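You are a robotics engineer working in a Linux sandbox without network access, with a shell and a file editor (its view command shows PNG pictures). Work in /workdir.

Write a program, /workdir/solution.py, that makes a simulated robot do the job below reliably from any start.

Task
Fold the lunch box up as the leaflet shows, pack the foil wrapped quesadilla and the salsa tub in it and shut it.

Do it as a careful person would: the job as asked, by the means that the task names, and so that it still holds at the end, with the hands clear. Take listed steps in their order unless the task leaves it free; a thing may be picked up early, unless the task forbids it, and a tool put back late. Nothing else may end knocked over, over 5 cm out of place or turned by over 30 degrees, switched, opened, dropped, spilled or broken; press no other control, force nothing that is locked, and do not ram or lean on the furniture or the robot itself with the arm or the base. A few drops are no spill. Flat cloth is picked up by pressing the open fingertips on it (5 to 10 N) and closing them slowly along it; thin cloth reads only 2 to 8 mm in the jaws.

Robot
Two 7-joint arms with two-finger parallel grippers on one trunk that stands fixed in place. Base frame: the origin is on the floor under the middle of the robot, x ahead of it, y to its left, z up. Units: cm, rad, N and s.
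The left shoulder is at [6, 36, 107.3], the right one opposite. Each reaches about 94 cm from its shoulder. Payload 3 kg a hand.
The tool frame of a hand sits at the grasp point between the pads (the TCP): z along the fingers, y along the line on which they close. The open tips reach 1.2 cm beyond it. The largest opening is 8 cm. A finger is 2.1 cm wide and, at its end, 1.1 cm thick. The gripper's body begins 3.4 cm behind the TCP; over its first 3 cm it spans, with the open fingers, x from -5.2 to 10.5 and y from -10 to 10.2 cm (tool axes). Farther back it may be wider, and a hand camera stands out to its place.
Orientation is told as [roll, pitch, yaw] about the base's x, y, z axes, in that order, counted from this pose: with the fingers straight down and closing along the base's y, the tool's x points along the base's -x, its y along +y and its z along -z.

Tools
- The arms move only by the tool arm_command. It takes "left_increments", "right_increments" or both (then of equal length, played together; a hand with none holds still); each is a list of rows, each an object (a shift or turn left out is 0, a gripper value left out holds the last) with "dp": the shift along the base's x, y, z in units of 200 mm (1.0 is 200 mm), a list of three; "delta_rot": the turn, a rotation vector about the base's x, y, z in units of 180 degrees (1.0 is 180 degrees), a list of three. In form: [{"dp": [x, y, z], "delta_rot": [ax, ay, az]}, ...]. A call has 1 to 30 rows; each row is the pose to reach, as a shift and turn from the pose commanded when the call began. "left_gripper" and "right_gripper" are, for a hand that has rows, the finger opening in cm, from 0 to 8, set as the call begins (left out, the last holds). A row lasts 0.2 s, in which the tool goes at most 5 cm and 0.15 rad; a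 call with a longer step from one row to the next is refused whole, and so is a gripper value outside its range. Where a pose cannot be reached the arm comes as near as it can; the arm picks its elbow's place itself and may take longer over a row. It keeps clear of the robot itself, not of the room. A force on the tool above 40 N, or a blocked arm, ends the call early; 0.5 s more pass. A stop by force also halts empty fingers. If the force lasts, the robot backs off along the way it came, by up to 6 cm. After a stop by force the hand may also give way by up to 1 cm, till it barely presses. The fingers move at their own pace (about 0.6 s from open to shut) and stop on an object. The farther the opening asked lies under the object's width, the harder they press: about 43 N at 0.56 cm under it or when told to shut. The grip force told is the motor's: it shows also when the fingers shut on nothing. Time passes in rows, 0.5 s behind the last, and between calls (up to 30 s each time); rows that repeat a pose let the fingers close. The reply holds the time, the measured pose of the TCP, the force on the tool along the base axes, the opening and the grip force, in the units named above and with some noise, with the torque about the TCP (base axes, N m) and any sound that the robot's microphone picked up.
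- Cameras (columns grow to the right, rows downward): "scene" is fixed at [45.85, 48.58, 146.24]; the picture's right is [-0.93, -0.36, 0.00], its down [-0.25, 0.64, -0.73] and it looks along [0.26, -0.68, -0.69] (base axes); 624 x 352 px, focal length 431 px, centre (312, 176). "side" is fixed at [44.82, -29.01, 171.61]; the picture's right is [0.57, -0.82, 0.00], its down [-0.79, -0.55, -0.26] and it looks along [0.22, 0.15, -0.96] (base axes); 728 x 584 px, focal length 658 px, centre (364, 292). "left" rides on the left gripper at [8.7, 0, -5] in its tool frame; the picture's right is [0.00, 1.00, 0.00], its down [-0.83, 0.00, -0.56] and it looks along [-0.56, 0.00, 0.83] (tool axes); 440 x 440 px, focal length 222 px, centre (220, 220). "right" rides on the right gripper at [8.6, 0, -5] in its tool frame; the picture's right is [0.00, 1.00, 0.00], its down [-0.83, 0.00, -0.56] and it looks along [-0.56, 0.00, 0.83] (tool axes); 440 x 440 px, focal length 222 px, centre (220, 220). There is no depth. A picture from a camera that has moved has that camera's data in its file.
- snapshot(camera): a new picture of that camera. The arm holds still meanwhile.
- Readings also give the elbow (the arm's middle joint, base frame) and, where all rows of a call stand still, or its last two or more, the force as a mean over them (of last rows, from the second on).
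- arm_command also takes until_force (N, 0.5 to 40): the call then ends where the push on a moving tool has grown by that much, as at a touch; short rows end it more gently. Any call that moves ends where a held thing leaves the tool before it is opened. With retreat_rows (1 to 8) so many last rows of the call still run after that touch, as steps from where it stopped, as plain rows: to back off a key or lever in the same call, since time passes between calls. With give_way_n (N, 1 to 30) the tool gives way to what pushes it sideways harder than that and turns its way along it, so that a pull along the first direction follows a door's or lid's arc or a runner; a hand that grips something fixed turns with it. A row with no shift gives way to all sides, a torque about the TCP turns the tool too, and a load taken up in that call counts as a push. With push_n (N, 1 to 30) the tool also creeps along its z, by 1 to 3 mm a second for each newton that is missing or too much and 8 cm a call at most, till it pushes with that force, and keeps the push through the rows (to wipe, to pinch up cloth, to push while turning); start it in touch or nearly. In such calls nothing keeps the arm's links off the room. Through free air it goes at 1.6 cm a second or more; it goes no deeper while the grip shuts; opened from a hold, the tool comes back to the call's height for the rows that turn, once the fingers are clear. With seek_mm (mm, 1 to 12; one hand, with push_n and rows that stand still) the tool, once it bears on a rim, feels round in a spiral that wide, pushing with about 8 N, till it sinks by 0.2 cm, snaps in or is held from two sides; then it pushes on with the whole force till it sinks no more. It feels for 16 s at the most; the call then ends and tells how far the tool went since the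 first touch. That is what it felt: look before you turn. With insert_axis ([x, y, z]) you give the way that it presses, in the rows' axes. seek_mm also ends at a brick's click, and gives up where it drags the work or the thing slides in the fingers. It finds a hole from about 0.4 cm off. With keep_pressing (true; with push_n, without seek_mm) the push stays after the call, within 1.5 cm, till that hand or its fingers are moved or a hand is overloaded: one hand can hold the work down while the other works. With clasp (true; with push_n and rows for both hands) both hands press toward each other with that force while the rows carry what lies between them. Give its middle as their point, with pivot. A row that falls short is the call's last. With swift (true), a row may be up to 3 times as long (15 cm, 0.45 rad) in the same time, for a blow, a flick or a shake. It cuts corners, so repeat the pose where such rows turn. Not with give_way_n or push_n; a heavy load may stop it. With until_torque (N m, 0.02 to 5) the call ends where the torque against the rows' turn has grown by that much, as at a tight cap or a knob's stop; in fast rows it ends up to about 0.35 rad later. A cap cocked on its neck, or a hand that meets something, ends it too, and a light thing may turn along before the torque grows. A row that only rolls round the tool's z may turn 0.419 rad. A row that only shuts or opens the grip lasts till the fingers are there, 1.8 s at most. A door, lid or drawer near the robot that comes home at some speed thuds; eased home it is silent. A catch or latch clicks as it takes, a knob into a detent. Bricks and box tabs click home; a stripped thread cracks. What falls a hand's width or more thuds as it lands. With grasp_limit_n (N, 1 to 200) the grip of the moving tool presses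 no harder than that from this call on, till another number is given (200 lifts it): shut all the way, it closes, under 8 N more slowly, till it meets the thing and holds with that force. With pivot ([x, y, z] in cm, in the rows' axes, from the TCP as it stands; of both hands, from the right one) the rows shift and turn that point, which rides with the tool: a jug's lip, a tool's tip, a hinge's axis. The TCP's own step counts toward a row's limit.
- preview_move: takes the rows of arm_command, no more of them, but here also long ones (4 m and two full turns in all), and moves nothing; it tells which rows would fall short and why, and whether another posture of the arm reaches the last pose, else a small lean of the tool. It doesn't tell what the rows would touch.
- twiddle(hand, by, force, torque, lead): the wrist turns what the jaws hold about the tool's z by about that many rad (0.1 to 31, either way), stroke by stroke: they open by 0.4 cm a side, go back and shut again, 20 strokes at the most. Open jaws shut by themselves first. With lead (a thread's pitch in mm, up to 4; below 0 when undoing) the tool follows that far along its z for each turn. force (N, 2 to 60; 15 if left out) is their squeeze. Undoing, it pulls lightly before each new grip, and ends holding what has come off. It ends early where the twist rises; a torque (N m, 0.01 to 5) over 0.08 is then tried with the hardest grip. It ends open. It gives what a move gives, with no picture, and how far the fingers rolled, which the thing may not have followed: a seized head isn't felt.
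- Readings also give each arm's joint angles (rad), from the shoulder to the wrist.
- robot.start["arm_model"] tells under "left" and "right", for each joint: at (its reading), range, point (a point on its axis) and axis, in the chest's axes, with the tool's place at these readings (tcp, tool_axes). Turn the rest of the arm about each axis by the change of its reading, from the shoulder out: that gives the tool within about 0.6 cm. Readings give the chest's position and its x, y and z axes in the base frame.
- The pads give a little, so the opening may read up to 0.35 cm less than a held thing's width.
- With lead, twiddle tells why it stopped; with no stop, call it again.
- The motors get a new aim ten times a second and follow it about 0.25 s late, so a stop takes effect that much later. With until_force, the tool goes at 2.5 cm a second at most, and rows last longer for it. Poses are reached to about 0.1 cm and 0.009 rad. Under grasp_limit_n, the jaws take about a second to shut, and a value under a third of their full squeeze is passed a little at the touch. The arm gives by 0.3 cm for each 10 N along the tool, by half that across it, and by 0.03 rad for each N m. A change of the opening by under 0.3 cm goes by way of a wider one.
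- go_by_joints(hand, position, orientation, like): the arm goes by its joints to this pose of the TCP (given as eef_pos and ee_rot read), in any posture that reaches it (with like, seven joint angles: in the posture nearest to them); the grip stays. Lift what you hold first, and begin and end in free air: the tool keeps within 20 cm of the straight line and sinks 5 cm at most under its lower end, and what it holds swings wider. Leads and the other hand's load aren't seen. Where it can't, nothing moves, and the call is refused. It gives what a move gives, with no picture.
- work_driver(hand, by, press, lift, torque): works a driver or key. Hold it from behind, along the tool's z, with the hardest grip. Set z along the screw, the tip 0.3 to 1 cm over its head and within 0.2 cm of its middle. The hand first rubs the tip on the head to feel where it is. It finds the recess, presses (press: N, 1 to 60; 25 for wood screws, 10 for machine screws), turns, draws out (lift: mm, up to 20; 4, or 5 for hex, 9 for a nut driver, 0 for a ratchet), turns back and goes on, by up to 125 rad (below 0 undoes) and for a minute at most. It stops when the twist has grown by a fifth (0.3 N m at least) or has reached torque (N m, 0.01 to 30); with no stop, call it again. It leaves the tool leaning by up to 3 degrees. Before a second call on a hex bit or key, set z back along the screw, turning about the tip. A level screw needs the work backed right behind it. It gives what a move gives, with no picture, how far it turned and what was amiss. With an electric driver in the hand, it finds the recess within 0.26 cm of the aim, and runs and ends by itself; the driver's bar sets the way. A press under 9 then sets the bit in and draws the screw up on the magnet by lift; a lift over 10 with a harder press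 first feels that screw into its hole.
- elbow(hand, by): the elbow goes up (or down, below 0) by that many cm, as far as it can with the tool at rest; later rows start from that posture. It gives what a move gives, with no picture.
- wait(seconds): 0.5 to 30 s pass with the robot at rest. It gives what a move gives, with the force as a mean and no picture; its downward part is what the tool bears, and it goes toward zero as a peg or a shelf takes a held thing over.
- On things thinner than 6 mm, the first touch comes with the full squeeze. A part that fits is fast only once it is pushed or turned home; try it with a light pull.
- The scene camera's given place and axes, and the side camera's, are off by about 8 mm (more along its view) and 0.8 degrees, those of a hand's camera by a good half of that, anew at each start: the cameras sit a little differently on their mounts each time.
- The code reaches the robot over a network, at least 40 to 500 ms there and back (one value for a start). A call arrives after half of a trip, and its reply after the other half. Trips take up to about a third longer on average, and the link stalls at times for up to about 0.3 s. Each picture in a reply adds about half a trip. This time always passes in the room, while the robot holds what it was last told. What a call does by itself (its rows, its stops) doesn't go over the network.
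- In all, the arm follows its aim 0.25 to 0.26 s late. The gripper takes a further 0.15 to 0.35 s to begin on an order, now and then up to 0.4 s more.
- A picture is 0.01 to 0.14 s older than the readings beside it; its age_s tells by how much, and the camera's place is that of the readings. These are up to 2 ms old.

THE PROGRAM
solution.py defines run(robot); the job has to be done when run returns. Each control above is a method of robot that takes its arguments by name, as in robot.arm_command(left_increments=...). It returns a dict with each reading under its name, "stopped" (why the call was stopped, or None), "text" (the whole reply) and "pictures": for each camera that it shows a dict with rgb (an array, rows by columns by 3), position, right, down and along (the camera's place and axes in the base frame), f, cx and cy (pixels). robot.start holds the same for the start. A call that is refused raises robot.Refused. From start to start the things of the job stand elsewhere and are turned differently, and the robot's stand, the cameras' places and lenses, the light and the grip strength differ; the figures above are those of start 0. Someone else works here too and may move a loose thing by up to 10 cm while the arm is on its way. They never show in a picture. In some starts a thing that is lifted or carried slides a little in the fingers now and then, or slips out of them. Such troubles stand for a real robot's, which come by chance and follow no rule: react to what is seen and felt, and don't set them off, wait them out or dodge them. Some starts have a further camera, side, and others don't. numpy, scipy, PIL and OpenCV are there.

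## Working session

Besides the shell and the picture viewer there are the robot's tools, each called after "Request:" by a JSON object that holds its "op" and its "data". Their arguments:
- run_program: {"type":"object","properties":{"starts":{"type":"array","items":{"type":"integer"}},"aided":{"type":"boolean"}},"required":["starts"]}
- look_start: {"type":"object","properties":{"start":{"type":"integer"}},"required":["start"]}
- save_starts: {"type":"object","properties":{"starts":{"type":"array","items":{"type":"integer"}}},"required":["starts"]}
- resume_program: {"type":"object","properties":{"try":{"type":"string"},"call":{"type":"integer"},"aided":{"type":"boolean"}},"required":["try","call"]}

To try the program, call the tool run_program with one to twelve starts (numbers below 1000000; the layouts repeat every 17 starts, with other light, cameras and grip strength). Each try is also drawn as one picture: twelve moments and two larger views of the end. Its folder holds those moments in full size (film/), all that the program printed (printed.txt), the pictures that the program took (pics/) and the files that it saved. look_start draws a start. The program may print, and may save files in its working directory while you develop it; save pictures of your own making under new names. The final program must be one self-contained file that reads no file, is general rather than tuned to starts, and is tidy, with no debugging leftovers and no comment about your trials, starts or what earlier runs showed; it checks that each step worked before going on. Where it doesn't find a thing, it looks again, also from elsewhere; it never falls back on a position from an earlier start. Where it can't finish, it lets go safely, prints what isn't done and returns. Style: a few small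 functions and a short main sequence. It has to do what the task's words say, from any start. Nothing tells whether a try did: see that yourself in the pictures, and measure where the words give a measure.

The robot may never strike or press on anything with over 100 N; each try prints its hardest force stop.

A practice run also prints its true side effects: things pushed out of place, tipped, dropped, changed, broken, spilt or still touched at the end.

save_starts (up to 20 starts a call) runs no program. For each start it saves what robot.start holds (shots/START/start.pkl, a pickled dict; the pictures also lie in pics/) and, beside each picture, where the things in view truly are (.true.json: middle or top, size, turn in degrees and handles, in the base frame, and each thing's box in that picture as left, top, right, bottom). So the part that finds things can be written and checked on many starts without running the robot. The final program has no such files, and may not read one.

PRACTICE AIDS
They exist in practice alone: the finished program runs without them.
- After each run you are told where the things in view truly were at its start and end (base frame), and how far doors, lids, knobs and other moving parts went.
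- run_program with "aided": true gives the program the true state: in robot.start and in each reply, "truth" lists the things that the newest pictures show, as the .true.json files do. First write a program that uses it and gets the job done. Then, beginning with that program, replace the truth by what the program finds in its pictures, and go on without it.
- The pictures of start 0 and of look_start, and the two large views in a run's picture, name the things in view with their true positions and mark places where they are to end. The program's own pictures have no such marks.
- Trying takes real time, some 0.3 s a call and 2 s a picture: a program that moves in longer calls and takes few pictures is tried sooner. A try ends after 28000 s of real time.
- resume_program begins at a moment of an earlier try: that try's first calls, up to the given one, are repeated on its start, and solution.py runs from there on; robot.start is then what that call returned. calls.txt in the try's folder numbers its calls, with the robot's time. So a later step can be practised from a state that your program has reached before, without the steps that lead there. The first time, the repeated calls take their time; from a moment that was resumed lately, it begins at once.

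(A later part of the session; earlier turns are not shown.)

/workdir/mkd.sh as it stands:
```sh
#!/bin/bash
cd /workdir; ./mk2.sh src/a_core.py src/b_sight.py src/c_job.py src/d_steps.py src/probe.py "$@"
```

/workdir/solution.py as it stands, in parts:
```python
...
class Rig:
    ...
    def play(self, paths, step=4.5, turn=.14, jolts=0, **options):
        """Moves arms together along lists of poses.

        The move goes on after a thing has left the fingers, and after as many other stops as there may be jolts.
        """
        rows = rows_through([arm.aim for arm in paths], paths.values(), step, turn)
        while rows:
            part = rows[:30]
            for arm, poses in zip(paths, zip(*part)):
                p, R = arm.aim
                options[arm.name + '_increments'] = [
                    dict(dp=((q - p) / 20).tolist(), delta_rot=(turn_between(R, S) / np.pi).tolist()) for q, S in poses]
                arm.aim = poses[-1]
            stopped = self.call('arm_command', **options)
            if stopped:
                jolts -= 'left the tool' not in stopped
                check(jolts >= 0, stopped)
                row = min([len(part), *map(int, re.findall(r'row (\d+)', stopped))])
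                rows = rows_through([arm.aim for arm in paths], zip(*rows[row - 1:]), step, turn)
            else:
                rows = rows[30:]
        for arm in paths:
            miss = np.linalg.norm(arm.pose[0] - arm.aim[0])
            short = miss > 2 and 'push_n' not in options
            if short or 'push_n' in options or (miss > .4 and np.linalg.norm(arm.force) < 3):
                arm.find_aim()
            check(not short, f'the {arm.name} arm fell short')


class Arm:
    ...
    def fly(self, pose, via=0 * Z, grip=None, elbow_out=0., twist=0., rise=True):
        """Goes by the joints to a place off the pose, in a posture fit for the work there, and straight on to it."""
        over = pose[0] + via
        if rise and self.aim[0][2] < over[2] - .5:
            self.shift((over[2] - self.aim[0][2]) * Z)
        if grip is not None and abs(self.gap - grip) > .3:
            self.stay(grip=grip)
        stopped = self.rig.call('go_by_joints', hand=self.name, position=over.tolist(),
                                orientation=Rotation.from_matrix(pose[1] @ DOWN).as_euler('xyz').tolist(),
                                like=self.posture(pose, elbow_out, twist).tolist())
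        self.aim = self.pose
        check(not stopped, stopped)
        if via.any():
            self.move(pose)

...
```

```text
truly, at the end (base frame, cm): lunch box middle [49.3, -5.2, 74.1], turned -87.0 degrees; foil wrapped quesadilla middle [49.4, -7.4, 75.1], turned 3.0 degrees; lunch box inside top [49.7, -5.2, 74.3], turned -87.0 degrees; salsa tub middle [48.5, -2.7, 75.3], turned -153.0 degrees; lunch box right wall top middle [49.8, -13.2, 79.3], turned to 89.6 degrees (shut 90.0, open 0.0); lunch box right outer wall middle [49.8, -13.5, 76.7], turned to 89.4 degrees (shut 90.0, open 0.0); lunch box right lid wing middle [49.8, -12.0, 77.2], turned to 103.3 degrees (shut 90.0, open 0.0); lunch box left wall top middle [48.8, 2.8, 79.2], turned to 92.2 degrees (shut 90.0, open 0.0); lunch box right inner wall middle [49.7, -12.8, 76.8], turned to 89.6 degrees (shut 90.0, open 0.0); lunch box right back ear middle [52.7, -13.0, 76.6], turned to 89.4 degrees (shut 90.0, open 0.0); lunch box right front ear middle [46.6, -13.4, 76.7], turned to 89.4 degrees (shut 90.0, open 0.0); lunch box lid middle [49.4, -5.2, 79.0], turned to 92.8 degrees (shut 90.0, open 0.0); lunch box left outer wall middle [48.8, 3.1, 76.7], turned to 89.4 degrees (shut 90.0, open 0.0); lunch box left front ear middle [45.7, 2.6, 76.7], turned to 89.4 degrees (shut 90.0, open 0.0); lunch box left lid wing middle [49.0, 1.6, 77.2], turned to 103.3 degrees (shut 90.0, open 0.0); lunch box left inner wall middle [48.8, 2.4, 76.7], turned to 87.0 degrees (shut 90.0, open 0.0)
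truly, parts that move: lunch box right inner wall turns from 90 (shut) to 0 (open) degrees: 0 at the start, 0 to 111.9 on the way, 89.6 at the end; lunch box right wall top turns from 90 (shut) to 0 (open) degrees: 0 at the start, 0 to 91.5 on the way, 89.6 at the end; lunch box left front ear turns from 90 (shut) to 0 (open) degrees: -0 at the start, -0.3 to 163.8 on the way, 89.4 at the end; lunch box right outer wall turns from 90 (shut) to 0 (open) degrees: -0 at the start, -0 to 90.5 on the way, 89.4 at the end; lunch box right front ear turns from 90 (shut) to 0 (open) degrees: -0 at the start, -0 to 166.7 on the way, 89.4 at the end; lunch box front wall turns from 90 (shut) to 0 (open) degrees: 0 at the start, -0.1 to 101 on the way, 86.9 at the end; lunch box right back ear turns from 90 (shut) to 0 (open) degrees: 0 at the start, -1.1 to 151.8 on the way, 89.4 at the end; lunch box left outer wall turns from 90 (shut) to 0 (open) degrees: -0 at the start, -0 to 90.5 on the way, 89.4 at the end
The lunch box is folded, packed and shut.

start 108: the program ran to its end; ended at 922 s after 463 calls; force stops 0; side effects: none; picture: runs/105_start108/film.png
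truly, at the start (base frame, cm): lunch box middle [42.9, -1.4, 74.1], turned -84.0 degrees; foil wrapped quesadilla middle [42.5, -31.4, 74.8], turned 116.0 degrees; lunch box inside top [43.3, -1.3, 74.3], turned -84.0 degrees; salsa tub middle [51.9, -25.3, 75.0], turned -7.0 degrees; lunch box right inner wall middle [44.7, -17.9, 74.1], turned to 0.0 degrees (shut 90.0, open 0.0); lunch box left outer wall middle [41.7, 9.5, 74.1], turned to -0.0 degrees (shut 90.0, open 0.0); lunch box left front ear middle [34.1, 8.0, 74.1], turned to -0.0 degrees (shut 90.0, open 0.0); lunch box left wall top middle [41.3, 12.3, 74.1], turned to 0.0 degrees (shut 90.0, open 0.0); lunch box right wall top middle [44.4, -15.1, 74.1], turned to 0.0 degrees (shut 90.0, open 0.0); lunch box front wall middle [35.2, -2.2, 74.1], turned to 0.0 degrees (shut 90.0, open 0.0); lunch box left back ear middle [49.3, 9.7, 74.1], turned to 0.0 degrees (shut 90.0, open 0.0); lunch box left inner wall middle [41.0, 15.2, 74.1], turned to 0.0 degrees (shut 90.0, open 0.0); lunch box back wall middle [50.6, -0.5, 74.1], turned to -0.0 degrees (shut 90.0, open 0.0); lunch box right outer wall middle [44.1, -12.2, 74.1], turned to -0.0 degrees (shut 90.0, open 0.0); lunch box right back ear middle [51.6, -10.7, 74.1], turned to 0.0 degrees (shut 90.0, open 0.0); lunch box left lid wing middle [57.3, 9.4, 74.1], turned to 0.0 degrees (shut 90.0, open 0.0)
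truly, at the end (base frame, cm): lunch box middle [49.4, -5.2, 74.1], turned -88.0 degrees; foil wrapped quesadilla middle [49.4, -7.5, 75.1], turned -177.0 degrees; lunch box inside top [49.8, -5.2, 74.3], turned -88.0 degrees; salsa tub middle [48.6, -2.7, 75.3], turned -5.0 degrees; lunch box right wall top middle [49.7, -13.2, 79.2], turned to 91.3 degrees (shut 90.0, open 0.0); lunch box right outer wall middle [49.7, -13.5, 76.7], turned to 89.4 degrees (shut 90.0, open 0.0); lunch box right lid wing middle [49.6, -12.0, 77.2], turned to 103.2 degrees (shut 90.0, open 0.0); lunch box right inner wall middle [49.7, -12.8, 76.7], turned to 87.9 degrees (shut 90.0, open 0.0); lunch box right back ear middle [52.6, -13.1, 76.5], turned to 89.5 degrees (shut 90.0, open 0.0); lunch box right front ear middle [46.6, -13.3, 76.7], turned to 89.4 degrees (shut 90.0, open 0.0); lunch box left wall top middle [49.1, 2.8, 79.2], turned to 92.2 degrees (shut 90.0, open 0.0); lunch box lid middle [49.4, -5.2, 79.0], turned to 91.1 degrees (shut 90.0, open 0.0); lunch box left outer wall middle [49.1, 3.2, 76.7], turned to 89.4 degrees (shut 90.0, open 0.0); lunch box left front ear middle [46.0, 2.7, 76.7], turned to 89.4 degrees (shut 90.0, open 0.0); lunch box left lid wing middle [49.1, 1.6, 77.2], turned to 103.2 degrees (shut 90.0, open 0.0); lunch box left inner wall middle [49.1, 2.4, 76.7], turned to 87.0 degrees (shut 90.0, open 0.0)
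truly, parts that move: lunch box right inner wall turns from 90 (shut) to 0 (open) degrees: 0 at the start, 0 to 111.6 on the way, 87.9 at the end; lunch box left outer wall turns from 90 (shut) to 0 (open) degrees: -0 at the start, -0.2 to 90.5 on the way, 89.4 at the end; lunch box left front ear turns from 90 (shut) to 0 (open) degrees: -0 at the start, -0.2 to 165.3 on the way, 89.4 at the end; lunch box left wall top turns from 90 (shut) to 0 (open) degrees: 0 at the start, -0.2 to 97.9 on the way, 92.2 at the end; lunch box right wall top turns from 90 (shut) to 0 (open) degrees: 0 at the start, -0.1 to 93.2 on the way, 91.3 at the end; lunch box front wall turns from 90 (shut) to 0 (open) degrees: 0 at the start, 0 to 100.1 on the way, 86.7 at the end; lunch box left back ear turns from 90 (shut) to 0 (open) degrees: 0 at the start, -3.1 to 159.1 on the way, 89.5 at the end; lunch box left inner wall turns from 90 (shut) to 0 (open) degrees: 0 at the start, 0 to 109 on the way, 87 at the end
The lunch box is folded, packed and shut.

start 109: the program ran to its end; ended at 942 s after 580 calls; force stops 1, the hardest at 48 N; side effects: none; picture: runs/105_start109/film.png
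truly, at the start (base frame, cm): lunch box middle [38.1, -20.1, 74.1], turned -79.0 degrees; foil wrapped quesadilla middle [51.6, -40.3, 74.8], turned -141.0 degrees; lunch box inside top [38.5, -20.0, 74.3], turned -79.0 degrees; salsa tub middle [36.2, -51.5, 75.0], turned -162.0 degrees; lunch box right inner wall middle [41.4, -36.4, 74.1], turned to 0.0 degrees (shut 90.0, open 0.0); lunch box right wall top middle [40.8, -33.6, 74.1], turned to 0.0 degrees (shut 90.0, open 0.0); lunch box left back ear middle [43.7, -8.5, 74.1], turned to 0.0 degrees (shut 90.0, open 0.0); lunch box left lid wing middle [51.6, -8.2, 74.1], turned to 0.0 degrees (shut 90.0, open 0.0); lunch box right outer wall middle [40.3, -30.8, 74.1], turned to -0.0 degrees (shut 90.0, open 0.0); lunch box right front ear middle [32.6, -31.7, 74.1], turned to -0.0 degrees (shut 90.0, open 0.0); lunch box back wall middle [45.8, -18.6, 74.1], turned to -0.0 degrees (shut 90.0, open 0.0); lunch box lid middle [53.3, -17.1, 74.1], turned to -0.0 degrees (shut 90.0, open 0.0); lunch box left outer wall middle [36.0, -9.4, 74.1], turned to -0.0 degrees (shut 90.0, open 0.0); lunch box left wall top middle [35.4, -6.6, 74.1], turned to 0.0 degrees (shut 90.0, open 0.0); lunch box right back ear middle [47.7, -28.7, 74.1], turned to 0.0 degrees (shut 90.0, open 0.0); lunch box left inner wall middle [34.9, -3.8, 74.1], turned to 0.0 degrees (shut 90.0, open 0.0)
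truly, at the end (base frame, cm): lunch box middle [49.8, -5.5, 74.1], turned -89.0 degrees; foil wrapped quesadilla middle [49.8, -7.9, 75.1], turned -177.0 degrees; lunch box inside top [50.2, -5.5, 74.3], turned -89.0 degrees; salsa tub middle [48.9, -3.0, 75.3], turned -89.0 degrees; lunch box tuck flap middle [47.1, -5.6, 87.0], turned to 68.4 degrees (shut 90.0, open 0.0); lunch box left lid wing middle [50.5, 1.3, 82.5], turned to 103.1 degrees (shut 90.0, open 0.0); lunch box lid middle [52.2, -5.4, 83.4], turned to 35.7 degrees (shut 90.0, open 0.0); lunch box left wall top middle [49.6, 2.5, 79.2], turned to 91.8 degrees (shut 90.0, open 0.0); lunch box right lid wing middle [50.8, -12.3, 82.5], turned to 103.1 degrees (shut 90.0, open 0.0); lunch box left outer wall middle [49.6, 2.9, 76.7], turned to 89.4 degrees (shut 90.0, open 0.0); lunch box left inner wall middle [49.7, 2.1, 76.7], turned to 87.4 degrees (shut 90.0, open 0.0); lunch box left front ear middle [46.4, 2.4, 76.8], turned to 89.4 degrees (shut 90.0, open 0.0); lunch box left back ear middle [52.6, 2.6, 76.6], turned to 89.4 degrees (shut 90.0, open 0.0); lunch box right wall top middle [50.0, -13.5, 79.3], turned to 90.0 degrees (shut 90.0, open 0.0); lunch box right outer wall middle [50.0, -13.9, 76.7], turned to 89.4 degrees (shut 90.0, open 0.0); lunch box back wall middle [55.1, -5.4, 76.7], turned to 89.4 degrees (shut 90.0, open 0.0)
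truly, parts that move: lunch box right inner wall turns from 90 (shut) to 0 (open) degrees: 0 at the start, 0 to 111.7 on the way, 89.2 at the end; lunch box right wall top turns from 90 (shut) to 0 (open) degrees: 0 at the start, 0 to 92.3 on the way, 90 at the end; lunch box left back ear turns from 90 (shut) to 0 (open) degrees: 0 at the start, -3 to 159.2 on the way, 89.4 at the end; lunch box left lid wing turns from 90 (shut) to 0 (open) degrees: 0 at the start, 0 to 172 on the way, 103.1 at the end; lunch box right outer wall turns from 90 (shut) to 0 (open) degrees: -0 at the start, -0 to 90.5 on the way, 89.4 at the end; lunch box right front ear turns from 90 (shut) to 0 (open) degrees: -0 at the start, -0 to 167.8 on the way, 89.4 at the end; lunch box back wall turns from 90 (shut) to 0 (open) degrees: -0 at the start, -0 to 137.7 on the way, 89.4 at the end; lunch box lid turns from 90 (shut) to 0 (open) degrees: -0 at the start, -0.8 to 68.3 on the way, 35.7 at the end
Stopped: the lid hangs half open. Not done: shut lid

start 110: the program ran to its end; ended at 864 s after 453 calls; force stops 0; side effects: none; picture: runs/105_start110/film.png
truly, at the start (base frame, cm): lunch box middle [50.5, -14.7, 74.1], turned -134.0 degrees; foil wrapped quesadilla middle [42.0, -39.7, 74.8], turned 109.0 degrees; lunch box inside top [50.8, -15.0, 74.3], turned -134.0 degrees; salsa tub middle [47.0, -58.0, 75.0], turned -121.0 degrees; lunch box front wall middle [44.9, -9.4, 74.1], turned to 0.0 degrees (shut 90.0, open 0.0); lunch box left front ear middle [52.0, -2.0, 74.1], turned to -0.0 degrees (shut 90.0, open 0.0); lunch box left outer wall middle [58.0, -6.8, 74.1], turned to -0.0 degrees (shut 90.0, open 0.0); lunch box left wall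 top middle [60.0, -4.7, 74.1], turned to 0.0 degrees (shut 90.0, open 0.0); lunch box right front ear middle [37.9, -16.9, 74.1], turned to -0.0 degrees (shut 90.0, open 0.0); lunch box back wall middle [56.2, -20.1, 74.1], turned to -0.0 degrees (shut 90.0, open 0.0); lunch box left inner wall middle [62.0, -2.7, 74.1], turned to 0.0 degrees (shut 90.0, open 0.0); lunch box right outer wall middle [43.0, -22.6, 74.1], turned to -0.0 degrees (shut 90.0, open 0.0); lunch box left back ear middle [63.1, -12.6, 74.1], turned to 0.0 degrees (shut 90.0, open 0.0); lunch box right wall top middle [41.0, -24.7, 74.1], turned to 0.0 degrees (shut 90.0, open 0.0); lunch box right back ear middle [49.0, -27.4, 74.1], turned to 0.0 degrees (shut 90.0, open 0.0); lunch box right inner wall middle [39.0, -26.8, 74.1], turned to 0.0 degrees (shut 90.0, open 0.0)
truly, at the end (base frame, cm): lunch box middle [49.5, -5.2, 74.1], turned -88.0 degrees; foil wrapped quesadilla middle [49.5, -7.4, 75.1], turned -176.0 degrees; lunch box inside top [49.9, -5.2, 74.3], turned -88.0 degrees; salsa tub middle [48.5, -2.7, 75.3], turned -65.0 degrees; lunch box right wall top middle [49.8, -13.2, 79.2], turned to 90.6 degrees (shut 90.0, open 0.0); lunch box right outer wall middle [49.8, -13.5, 76.7], turned to 89.4 degrees (shut 90.0, open 0.0); lunch box right lid wing middle [49.9, -12.0, 77.2], turned to 103.3 degrees (shut 90.0, open 0.0); lunch box left wall top middle [49.2, 2.8, 79.2], turned to 92.5 degrees (shut 90.0, open 0.0); lunch box right inner wall middle [49.8, -12.8, 76.7], turned to 88.6 degrees (shut 90.0, open 0.0); lunch box right back ear middle [52.7, -13.1, 76.6], turned to 89.4 degrees (shut 90.0, open 0.0); lunch box right front ear middle [46.7, -13.3, 76.7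], turned to 89.4 degrees (shut 90.0, open 0.0); green lid middle [46.8, 16.2, 75.2], turned 90.0 degrees; lunch box lid middle [49.7, -5.2, 79.0], turned to 92.7 degrees (shut 90.0, open 0.0); lunch box left outer wall middle [49.2, 3.2, 76.7], turned to 89.4 degrees (shut 90.0, open 0.0); lunch box left front ear middle [46.1, 2.7, 76.7], turned to 89.4 degrees (shut 90.0, open 0.0); lunch box left lid wing middle [49.4, 1.6, 77.2], turned to 103.3 degrees (shut 90.0, open 0.0)
truly, parts that move: lunch box front wall turns from 90 (shut) to 0 (open) degrees: 0 at the start, 0 to 101.3 on the way, 87 at the end; lunch box left front ear turns from 90 (shut) to 0 (open) degrees: -0 at the start, -0.2 to 165.7 on the way, 89.4 at the end; lunch box left outer wall turns from 90 (shut) to 0 (open) degrees: -0 at the start, -0.2 to 90.5 on the way, 89.4 at the end; lunch box left wall top turns from 90 (shut) to 0 (open) degrees: 0 at the start, -0.2 to 98.8 on the way, 92.5 at the end; lunch box right front ear turns from 90 (shut) to 0 (open) degrees: -0 at the start, -0 to 166.7 on the way, 89.4 at the end; lunch box back wall turns from 90 (shut) to 0 (open) degrees: -0 at the start, -0 to 137.6 on the way, 89.9 at the end; lunch box left inner wall turns from 90 (shut) to 0 (open) degrees: 0 at the start, 0 to 106.8 on the way, 86.7 at the end; lunch box right outer wall turns from 90 (shut) to 0 (open) degrees: -0 at the start, -0.1 to 90.5 on the way, 89.4 at the end
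The lunch box is folded, packed and shut.

start 111: the program ran to its end; ended at 866 s after 480 calls; force stops 0; side effects: none; picture: runs/105_start111/film.png
truly, at the start (base frame, cm): lunch box middle [46.2, -4.6, 74.1], turned 165.0 degrees; foil wrapped quesadilla middle [49.2, -40.2, 74.8], turned -174.0 degrees; lunch box inside top [46.1, -5.0, 74.3], turned 165.0 degrees; salsa tub middle [39.8, -37.4, 75.0], turned 174.0 degrees; lunch box left front ear middle [58.2, 0.0, 74.1], turned to -0.0 degrees (shut 90.0, open 0.0); lunch box front wall middle [48.3, 2.9, 74.1], turned to 0.0 degrees (shut 90.0, open 0.0); lunch box left outer wall middle [56.7, -7.5, 74.1], turned to -0.0 degrees (shut 90.0, open 0.0); lunch box left wall top middle [59.5, -8.3, 74.1], turned to 0.0 degrees (shut 90.0, open 0.0); lunch box tuck flap middle [40.2, -26.5, 74.1], turned to -0.0 degrees (shut 90.0, open 0.0); lunch box left inner wall middle [62.2, -9.0, 74.1], turned to 0.0 degrees (shut 90.0, open 0.0); lunch box right front ear middle [38.4, 5.5, 74.1], turned to -0.0 degrees (shut 90.0, open 0.0); red lid middle [55.6, 26.2, 75.2], turned 90.0 degrees; lunch box left back ear middle [54.1, -14.7, 74.1], turned to 0.0 degrees (shut 90.0, open 0.0); lunch box back wall middle [44.1, -12.1, 74.1], turned to -0.0 degrees (shut 90.0, open 0.0); lunch box right outer wall middle [35.7, -1.7, 74.1], turned to -0.0 degrees (shut 90.0, open 0.0); lunch box lid middle [42.1, -19.5, 74.1], turned to -0.0 degrees (shut 90.0, open 0.0)
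truly, at the end (base frame, cm): lunch box middle [49.2, -5.2, 74.1], turned -89.0 degrees; foil wrapped quesadilla middle [49.2, -7.4, 75.1], turned -178.0 degrees; lunch box inside top [49.6, -5.2, 74.3], turned -89.0 degrees; salsa tub middle [48.6, -2.7, 75.3], turned 177.0 degrees; lunch box right wall top middle [49.4, -13.2, 79.3], turned to 88.9 degrees (shut 90.0, open 0.0); lunch box right outer wall middle [49.4, -13.6, 76.7], turned to 89.4 degrees (shut 90.0, open 0.0); lunch box right lid wing middle [49.4, -12.0, 77.2], turned to 103.2 degrees (shut 90.0, open 0.0); lunch box right inner wall middle [49.3, -12.9, 76.8], turned to 90.3 degrees (shut 90.0, open 0.0); lunch box right back ear middle [52.3, -13.2, 76.5], turned to 89.5 degrees (shut 90.0, open 0.0); lunch box right front ear middle [46.2, -13.3, 76.7], turned to 89.4 degrees (shut 90.0, open 0.0); lunch box left wall top middle [49.1, 2.8, 79.2], turned to 92.3 degrees (shut 90.0, open 0.0); lunch box lid middle [49.2, -5.2, 79.0], turned to 91.3 degrees (shut 90.0, open 0.0); lunch box left outer wall middle [49.0, 3.1, 76.7], turned to 89.4 degrees (shut 90.0, open 0.0); lunch box left front ear middle [45.9, 2.7, 76.7], turned to 89.4 degrees (shut 90.0, open 0.0); lunch box left lid wing middle [49.1, 1.6, 77.2], turned to 103.2 degrees (shut 90.0, open 0.0); lunch box left inner wall middle [49.1, 2.4, 76.7], turned to 86.9 degrees (shut 90.0, open 0.0)
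truly, parts that move: lunch box left front ear turns from 90 (shut) to 0 (open) degrees: -0 at the start, -0.2 to 160.6 on the way, 89.4 at the end; lunch box front wall turns from 90 (shut) to 0 (open) degrees: 0 at the start, 0 to 99.3 on the way, 86.4 at the end; lunch box left outer wall turns from 90 (shut) to 0 (open) degrees: -0 at the start, -0.1 to 90.5 on the way, 89.4 at the end; lunch box left wall top turns from 90 (shut) to 0 (open) degrees: 0 at the start, -0.2 to 97.4 on the way, 92.3 at the end; lunch box tuck flap turns from 90 (shut) to 0 (open) degrees: -0 at the start, -0 to 117.5 on the way, 88.1 at the end; lunch box left inner wall turns from 90 (shut) to 0 (open) degrees: 0 at the start, 0 to 110.3 on the way, 86.9 at the end; lunch box right front ear turns from 90 (shut) to 0 (open) degrees: -0 at the start, -0 to 162.7 on the way, 89.4 at the end; lunch box left back ear turns from 90 (shut) to 0 (open) degrees: 0 at the start, -2.5 to 161.3 on the way, 89.5 at the end
The lunch box is folded, packed and shut.

start 112: the program ran to its end; ended at 937 s after 462 calls; force stops 0; side effects: none; picture: runs/105_start112/film.png
truly, at the start (base frame, cm): lunch box middle [53.8, -22.2, 74.1], turned -13.0 degrees; foil wrapped quesadilla middle [48.8, -44.0, 74.8], turned -19.0 degrees; lunch box inside top [53.9, -21.9, 74.3], turned -13.0 degrees; salsa tub middle [38.9, -34.1, 75.0], turned 96.0 degrees; lunch box lid middle [57.4, -7.2, 74.1], turned to -0.0 degrees (shut 90.0, open 0.0); lunch box tuck flap middle [59.0, -0.1, 74.1], turned to -0.0 degrees (shut 90.0, open 0.0); lunch box left lid wing middle [48.6, -5.0, 74.1], turned to 0.0 degrees (shut 90.0, open 0.0); lunch box back wall middle [55.6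, -14.6, 74.1], turned to -0.0 degrees (shut 90.0, open 0.0); lunch box right lid wing middle [66.2, -9.2, 74.1], turned to 0.0 degrees (shut 90.0, open 0.0); lunch box left back ear middle [45.6, -12.4, 74.1], turned to 0.0 degrees (shut 90.0, open 0.0); lunch box right back ear middle [65.6, -17.1, 74.1], turned to 0.0 degrees (shut 90.0, open 0.0); lunch box left outer wall middle [43.2, -19.7, 74.1], turned to -0.0 degrees (shut 90.0, open 0.0); lunch box left wall top middle [40.4, -19.1, 74.1], turned to 0.0 degrees (shut 90.0, open 0.0); lunch box right outer wall middle [64.4, -24.7, 74.1], turned to -0.0 degrees (shut 90.0, open 0.0); lunch box left inner wall middle [37.6, -18.4, 74.1], turned to 0.0 degrees (shut 90.0, open 0.0); lunch box right wall top middle [67.2, -25.4, 74.1], turned to 0.0 degrees (shut 90.0, open 0.0)
truly, at the end (base frame, cm): lunch box middle [49.4, -5.4, 74.1], turned -87.0 degrees; foil wrapped quesadilla middle [49.6, -7.5, 75.1], turned 4.0 degrees; lunch box inside top [49.8, -5.4, 74.3], turned -87.0 degrees; salsa tub middle [48.6, -2.9, 75.3], turned 102.0 degrees; lunch box right wall top middle [49.9, -13.5, 79.3], turned to 89.2 degrees (shut 90.0, open 0.0); lunch box right outer wall middle [49.9, -13.8, 76.7], turned to 89.4 degrees (shut 90.0, open 0.0); lunch box right lid wing middle [49.8, -12.2, 77.2], turned to 103.3 degrees (shut 90.0, open 0.0); lunch box right inner wall middle [49.9, -13.1, 76.8], turned to 90.0 degrees (shut 90.0, open 0.0); lunch box left wall top middle [49.0, 2.6, 79.2], turned to 92.4 degrees (shut 90.0, open 0.0); lunch box right back ear middle [52.8, -13.3, 76.5], turned to 89.5 degrees (shut 90.0, open 0.0); lunch box right front ear middle [46.8, -13.6, 76.7], turned to 89.4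 degrees (shut 90.0, open 0.0); lunch box lid middle [49.5, -5.4, 79.0], turned to 91.1 degrees (shut 90.0, open 0.0); lunch box left outer wall middle [49.0, 2.9, 76.7], turned to 89.4 degrees (shut 90.0, open 0.0); lunch box left front ear middle [45.9, 2.4, 76.7], turned to 89.4 degrees (shut 90.0, open 0.0); lunch box left lid wing middle [49.1, 1.3, 77.2], turned to 103.3 degrees (shut 90.0, open 0.0); lunch box left inner wall middle [49.0, 2.2, 76.7], turned to 86.8 degrees (shut 90.0, open 0.0)
truly, parts that move: lunch box lid turns from 90 (shut) to 0 (open) degrees: -0 at the start, -0.4 to 91.1 on the way, 91.1 at the end; lunch box tuck flap turns from 90 (shut) to 0 (open) degrees: -0 at the start, -0 to 117.5 on the way, 88.3 at the end; lunch box left lid wing turns from 90 (shut) to 0 (open) degrees: 0 at the start, 0 to 172 on the way, 103.3 at the end; lunch box back wall turns from 90 (shut) to 0 (open) degrees: -0 at the start, -0 to 137.9 on the way, 91.5 at the end; lunch box right lid wing turns from 90 (shut) to 0 (open) degrees: 0 at the start, 0 to 172 on the way, 103.3 at the end; lunch box left back ear turns from 90 (shut) to 0 (open) degrees: 0 at the start, -3 to 159.9 on the way, 89.5 at the end; lunch box right back ear turns from 90 (shut) to 0 (open) degrees: 0 at the start, -1.1 to 152.7 on the way, 89.5 at the end; lunch box left outer wall turns from 90 (shut) to 0 (open) degrees: -0 at the start, -0 to 90.5 on the way, 89.4 at the end
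The lunch box is folded, packed and shut.

start 113: the program ran to its end; ended at 890 s after 509 calls; force stops 0; side effects: none; picture: runs/105_start113/film.png
truly, at the start (base frame, cm): lunch box middle [54.4, -9.3, 74.1], turned -123.0 degrees; foil wrapped quesadilla middle [51.4, -39.3, 74.8], turned -102.0 degrees; lunch box inside top [54.8, -9.5, 74.3], turned -123.0 degrees; salsa tub middle [49.0, -55.0, 75.0], turned -123.0 degrees; lunch box left outer wall middle [60.4, -0.2, 74.1], turned to -0.0 degrees (shut 90.0, open 0.0); lunch box left wall top middle [62.0, 2.2, 74.1], turned to 0.0 degrees (shut 90.0, open 0.0); lunch box left back ear middle [66.5, -4.9, 74.1], turned to 0.0 degrees (shut 90.0, open 0.0); lunch box left inner wall middle [63.6, 4.6, 74.1], turned to 0.0 degrees (shut 90.0, open 0.0); lunch box left front ear middle [53.7, 3.5, 74.1], turned to -0.0 degrees (shut 90.0, open 0.0); lunch box back wall middle [60.9, -13.6, 74.1], turned to -0.0 degrees (shut 90.0, open 0.0); lunch box left lid wing middle [72.4, -10.3, 74.1], turned to 0.0 degrees (shut 90.0, open 0.0); lunch box front wall middle [47.9, -5.0, 74.1], turned to 0.0 degrees (shut 90.0, open 0.0); red lid middle [65.6, 16.2, 75.2], turned 90.0 degrees; lunch box lid middle [67.3, -17.8, 74.1], turned to -0.0 degrees (shut 90.0, open 0.0); green lid middle [56.8, 16.2, 75.2], turned 90.0 degrees; white lid middle [48.0, 16.2, 75.2], turned 90.0 degrees
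truly, at the end (base frame, cm): lunch box middle [49.8, -5.3, 74.1], turned -88.0 degrees; lunch box inside top [50.2, -5.2, 74.3], turned -88.0 degrees; lunch box right wall top middle [50.1, -13.3, 79.3], turned to 88.9 degrees (shut 90.0, open 0.0); lunch box right outer wall middle [50.1, -13.6, 76.7], turned to 89.4 degrees (shut 90.0, open 0.0); lunch box right lid wing middle [50.2, -12.0, 77.2], turned to 103.2 degrees (shut 90.0, open 0.0); lunch box right inner wall middle [50.1, -12.9, 76.8], turned to 90.3 degrees (shut 90.0, open 0.0); lunch box right back ear middle [53.1, -13.2, 76.6], turned to 89.4 degrees (shut 90.0, open 0.0); lunch box right front ear middle [46.9, -13.4, 76.7], turned to 89.4 degrees (shut 90.0, open 0.0); lunch box lid middle [50.0, -5.2, 79.0], turned to 93.1 degrees (shut 90.0, open 0.0); lunch box left wall top middle [49.5, 2.8, 79.2], turned to 92.4 degrees (shut 90.0, open 0.0); lunch box back wall middle [55.1, -5.1, 76.7], turned to 89.5 degrees (shut 90.0, open 0.0); lunch box left lid wing middle [49.7, 1.5, 77.2], turned to 103.3 degrees (shut 90.0, open 0.0); lunch box tuck flap middle [44.9, -5.4, 76.6], turned to 86.0 degrees (shut 90.0, open 0.0); lunch box left outer wall middle [49.5, 3.1, 76.7], turned to 89.4 degrees (shut 90.0, open 0.0); lunch box front wall middle [44.4, -5.4, 76.7], turned to 86.7 degrees (shut 90.0, open 0.0); lunch box left inner wall middle [49.5, 2.4, 76.7], turned to 86.8 degrees (shut 90.0, open 0.0)
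truly, parts that move: lunch box left outer wall turns from 90 (shut) to 0 (open) degrees: -0 at the start, -0.2 to 90.5 on the way, 89.4 at the end; lunch box left wall top turns from 90 (shut) to 0 (open) degrees: 0 at the start, -0.2 to 98.8 on the way, 92.4 at the end; lunch box left back ear turns from 90 (shut) to 0 (open) degrees: 0 at the start, -2.8 to 161.5 on the way, 89.4 at the end; lunch box left inner wall turns from 90 (shut) to 0 (open) degrees: 0 at the start, 0 to 107 on the way, 86.8 at the end; lunch box left front ear turns from 90 (shut) to 0 (open) degrees: -0 at the start, -0.3 to 165.2 on the way, 89.4 at the end; lunch box back wall turns from 90 (shut) to 0 (open) degrees: -0 at the start, -0 to 137.5 on the way, 89.5 at the end; lunch box left lid wing turns from 90 (shut) to 0 (open) degrees: 0 at the start, 0 to 172 on the way, 103.3 at the end; lunch box front wall turns from 90 (shut) to 0 (open) degrees: 0 at the start, 0 to 100.8 on the way, 86.7 at the end
The lunch box is folded, packed and shut.
```

View /workdir/runs/105_start113/film.png

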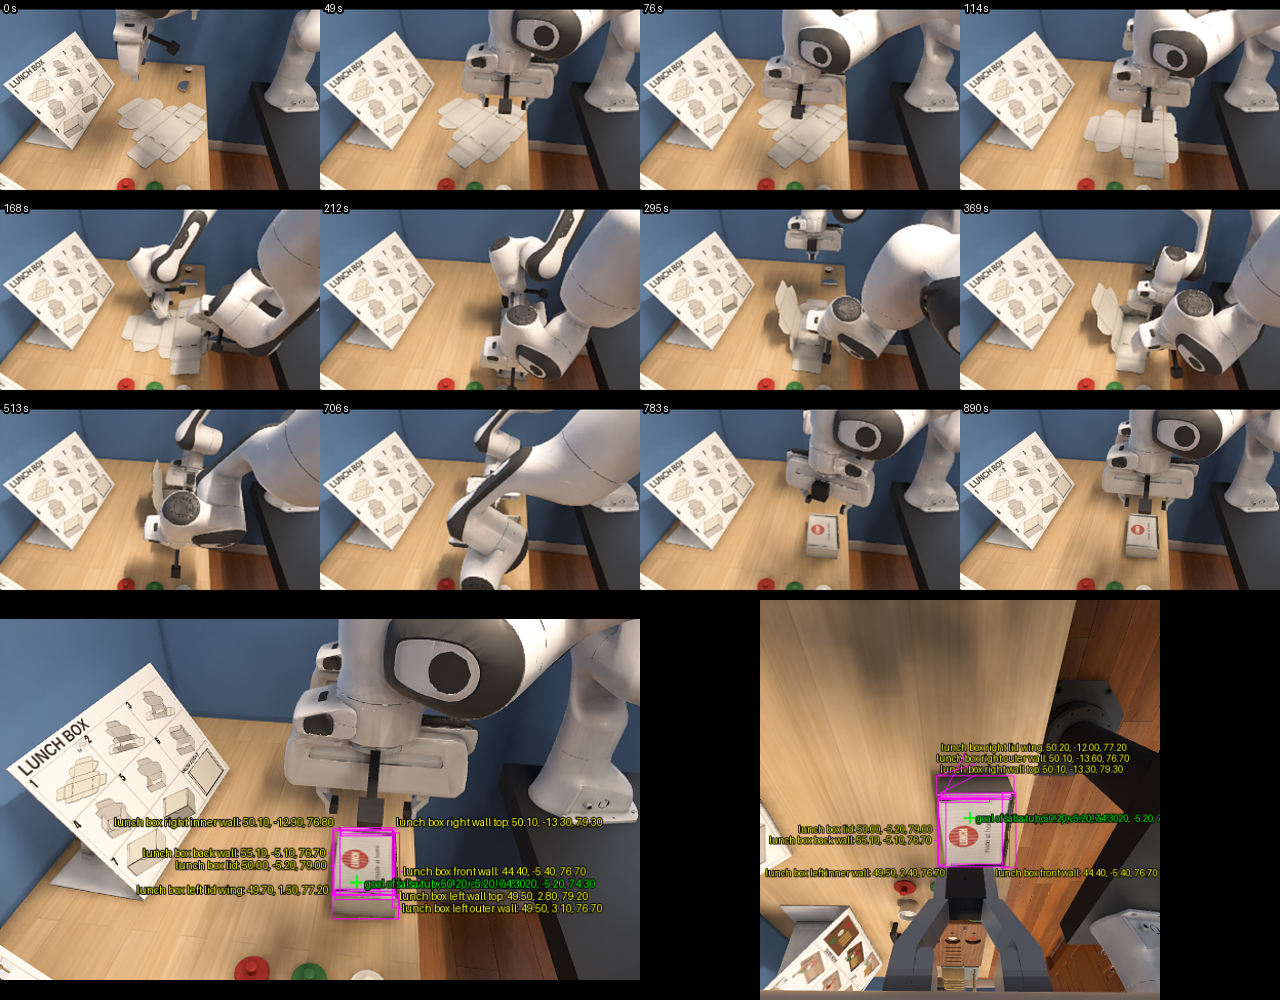

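```bash
cd /workdir; cp solution.py final_105.py; ls runs/105_start109 runs/105_start109/pics | tail -50 | tr '\n' ' '; grep -n -i -E "stop|force" runs/105_start109/calls.txt | head; sed -n '395,450p' runs/105_start109/calls.txt | tr '\n' ';' | sed 's/arm_command/a/g; s/go_by_joints/J/g; s/ s / /g'
```

```text
558_right.json 558_right.png 570_left.json 570_left.png 571_right.json 571_right.png 573_left.json 573_left.png 574_right.json 574_right.png 576_left.json 576_left.png 577_right.json 577_right.png 579_left.json 579_left.png 580_right.json 580_right.png 593_left.json 593_left.png 594_right.json 594_right.png 596_left.json 596_left.png 597_right.json 597_right.png 599_left.json 599_left.png 600_right.json 600_right.png 602_left.json 602_left.png 603_right.json 603_right.png 616_left.json 616_left.png 617_right.json 617_right.png 619_left.json 619_left.png 620_right.json 620_right.png 622_left.json 622_left.png 623_right.json 623_right.png 625_left.json 625_left.png 626_right.json 626_right.png 395 630.6 snapshot;396 631.9 a;397 633.7 a;398 637.9 a;399 639.2 a;400 640.4 a;401 642.4 a;402 647.1 J;403 647.2 snapshot;404 648.2 a;405 650.0 a;406 652.2 J;407 653.7 a;408 655.6 a;409 657.4 a;410 658.4 a;411 659.7 a;412 662.5 J;413 663.4 a;414 667.8 a;415 669.8 a;416 671.1 a;417 672.1 a;418 673.5 a;419 677.1 J;420 678.1 a;421 682.5 a;422 684.5 a;423 686.5 a;424 688.1 a;425 689.2 a;426 692.6 J;427 692.6 snapshot;428 694.2 a;429 696.7 J;430 698.0 a;431 701.0 a;432 702.7 a;433 704.3 a;434 706.1 a;435 706.8 a;436 707.6 a;437 709.8 a;438 713.1 a;439 714.4 a;440 715.9 a;441 718.4 a;442 719.7 a;443 720.7 a;444 721.9 a;445 722.6 a;446 723.4 a;447 724.8 a;448 725.7 a;449 727.1 a;450 727.9 a;
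```

```bash
cd /workdir && cat > dev/inside.py <<'EOF'
import sys, glob, cv2, numpy as np, os
tiles=[]
for d in sorted(glob.glob(f'/workdir/runs/{sys.argv[1]}_start*'), key=lambda d:int(d.split('start')[1])):
    P=sorted(glob.glob(d+'/pics/*.png')); names=[os.path.basename(p) for p in P]
    # the last left picture that is followed by three or more right pictures only (or the last before a survey)
    idx=[i for i,n in enumerate(names[:-2]) if 'left' in n and 'right' in names[i+1] and 'right' in names[i+2] and i+3<len(names) and 'right' in names[i+3] and int(n[:3])>330]
    idx=idx or [i for i,n in enumerate(names[:-1]) if 'left' in n and 'left' in names[i-2] and int(n[:3])>330] 
    im=cv2.imread(P[idx[-1]])[190:370,130:290]; im=cv2.resize(im,None,fx=1.5,fy=1.5)
    cv2.putText(im,d.split('start')[1]+' '+names[idx[-1]][:3],(3,16),0,.55,(0,0,255),2); tiles.append(im)
while len(tiles)%6: tiles.append(0*tiles[0])
cv2.imwrite('/tmp/v2.png',np.vstack([np.hstack(tiles[i:i+6]) for i in range(0,len(tiles),6)]))
EOF
python3 dev/inside.py 105; ./mkd.sh
```

```text
(no output)
```

View /tmp/v2.png

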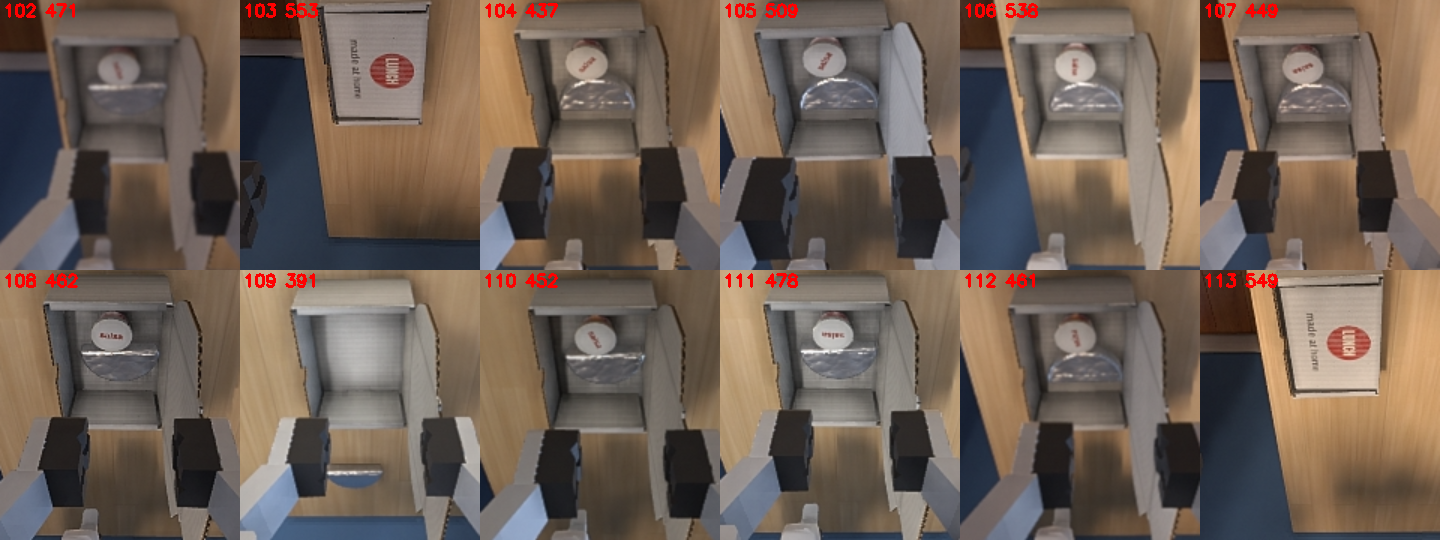

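Request:
{"op": "run_program", "data": {"starts": [109], "aided": true}}

```text
start 109: the program ran to its end; ended at 712 s after 438 calls; force stops 0; side effects: none; picture: runs/106_start109/film.png
truly, at the start (base frame, cm): lunch box middle [38.1, -20.1, 74.1], turned -79.0 degrees; foil wrapped quesadilla middle [51.6, -40.3, 74.8], turned -141.0 degrees; lunch box inside top [38.5, -20.0, 74.3], turned -79.0 degrees; salsa tub middle [36.2, -51.5, 75.0], turned -162.0 degrees; lunch box right inner wall middle [41.4, -36.4, 74.1], turned to 0.0 degrees (shut 90.0, open 0.0); lunch box right wall top middle [40.8, -33.6, 74.1], turned to 0.0 degrees (shut 90.0, open 0.0); lunch box left back ear middle [43.7, -8.5, 74.1], turned to 0.0 degrees (shut 90.0, open 0.0); lunch box left lid wing middle [51.6, -8.2, 74.1], turned to 0.0 degrees (shut 90.0, open 0.0); lunch box right outer wall middle [40.3, -30.8, 74.1], turned to -0.0 degrees (shut 90.0, open 0.0); lunch box right front ear middle [32.6, -31.7, 74.1], turned to -0.0 degrees (shut 90.0, open 0.0); lunch box back wall middle [45.8, -18.6, 74.1], turned to -0.0 degrees (shut 90.0, open 0.0); lunch box lid middle [53.3, -17.1, 74.1], turned to -0.0 degrees (shut 90.0, open 0.0); lunch box left outer wall middle [36.0, -9.4, 74.1], turned to -0.0 degrees (shut 90.0, open 0.0); lunch box left wall top middle [35.4, -6.6, 74.1], turned to 0.0 degrees (shut 90.0, open 0.0); lunch box right back ear middle [47.7, -28.7, 74.1], turned to 0.0 degrees (shut 90.0, open 0.0); lunch box left inner wall middle [34.9, -3.8, 74.1], turned to 0.0 degrees (shut 90.0, open 0.0)
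truly, at the end (base frame, cm): lunch box middle [49.3, -5.4, 74.1], turned -88.0 degrees; foil wrapped quesadilla middle [49.3, -7.5, 75.1], turned -177.0 degrees; lunch box inside top [49.7, -5.4, 74.3], turned -88.0 degrees; salsa tub middle [48.5, -2.7, 75.3], turned -90.0 degrees; lunch box right wall top middle [49.6, -13.4, 79.2], turned to 90.9 degrees (shut 90.0, open 0.0); lunch box right outer wall middle [49.6, -13.8, 76.7], turned to 89.4 degrees (shut 90.0, open 0.0); lunch box right lid wing middle [49.8, -12.2, 77.2], turned to 103.2 degrees (shut 90.0, open 0.0); lunch box right inner wall middle [49.6, -13.1, 76.7], turned to 88.3 degrees (shut 90.0, open 0.0); lunch box right back ear middle [52.6, -13.3, 76.6], turned to 89.4 degrees (shut 90.0, open 0.0); lunch box left wall top middle [48.9, 2.6, 79.2], turned to 92.2 degrees (shut 90.0, open 0.0); lunch box right front ear middle [46.5, -13.6, 76.7], turned to 89.4 degrees (shut 90.0, open 0.0); lunch box lid middle [49.5, -5.4, 79.0], turned to 93.6 degrees (shut 90.0, open 0.0); lunch box left outer wall middle [48.9, 2.9, 76.7], turned to 89.4 degrees (shut 90.0, open 0.0); lunch box left front ear middle [45.8, 2.5, 76.7], turned to 89.4 degrees (shut 90.0, open 0.0); lunch box left lid wing middle [49.2, 1.4, 77.2], turned to 103.2 degrees (shut 90.0, open 0.0); lunch box left inner wall middle [49.0, 2.2, 76.7], turned to 87.0 degrees (shut 90.0, open 0.0)
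truly, parts that move: lunch box right inner wall turns from 90 (shut) to 0 (open) degrees: 0 at the start, 0 to 111 on the way, 88.3 at the end; lunch box right wall top turns from 90 (shut) to 0 (open) degrees: 0 at the start, 0 to 92.8 on the way, 90.9 at the end; lunch box left back ear turns from 90 (shut) to 0 (open) degrees: 0 at the start, -3.1 to 161.5 on the way, 89.4 at the end; lunch box left lid wing turns from 90 (shut) to 0 (open) degrees: 0 at the start, 0 to 172 on the way, 103.2 at the end; lunch box right outer wall turns from 90 (shut) to 0 (open) degrees: -0 at the start, -0.1 to 90.5 on the way, 89.4 at the end; lunch box right front ear turns from 90 (shut) to 0 (open) degrees: -0 at the start, -0 to 168 on the way, 89.4 at the end; lunch box back wall turns from 90 (shut) to 0 (open) degrees: -0 at the start, -0 to 137.7 on the way, 89 at the end; lunch box lid turns from 90 (shut) to 0 (open) degrees: -0 at the start, -0.4 to 93.7 on the way, 93.6 at the end
The lunch box is folded, packed and shut.
```

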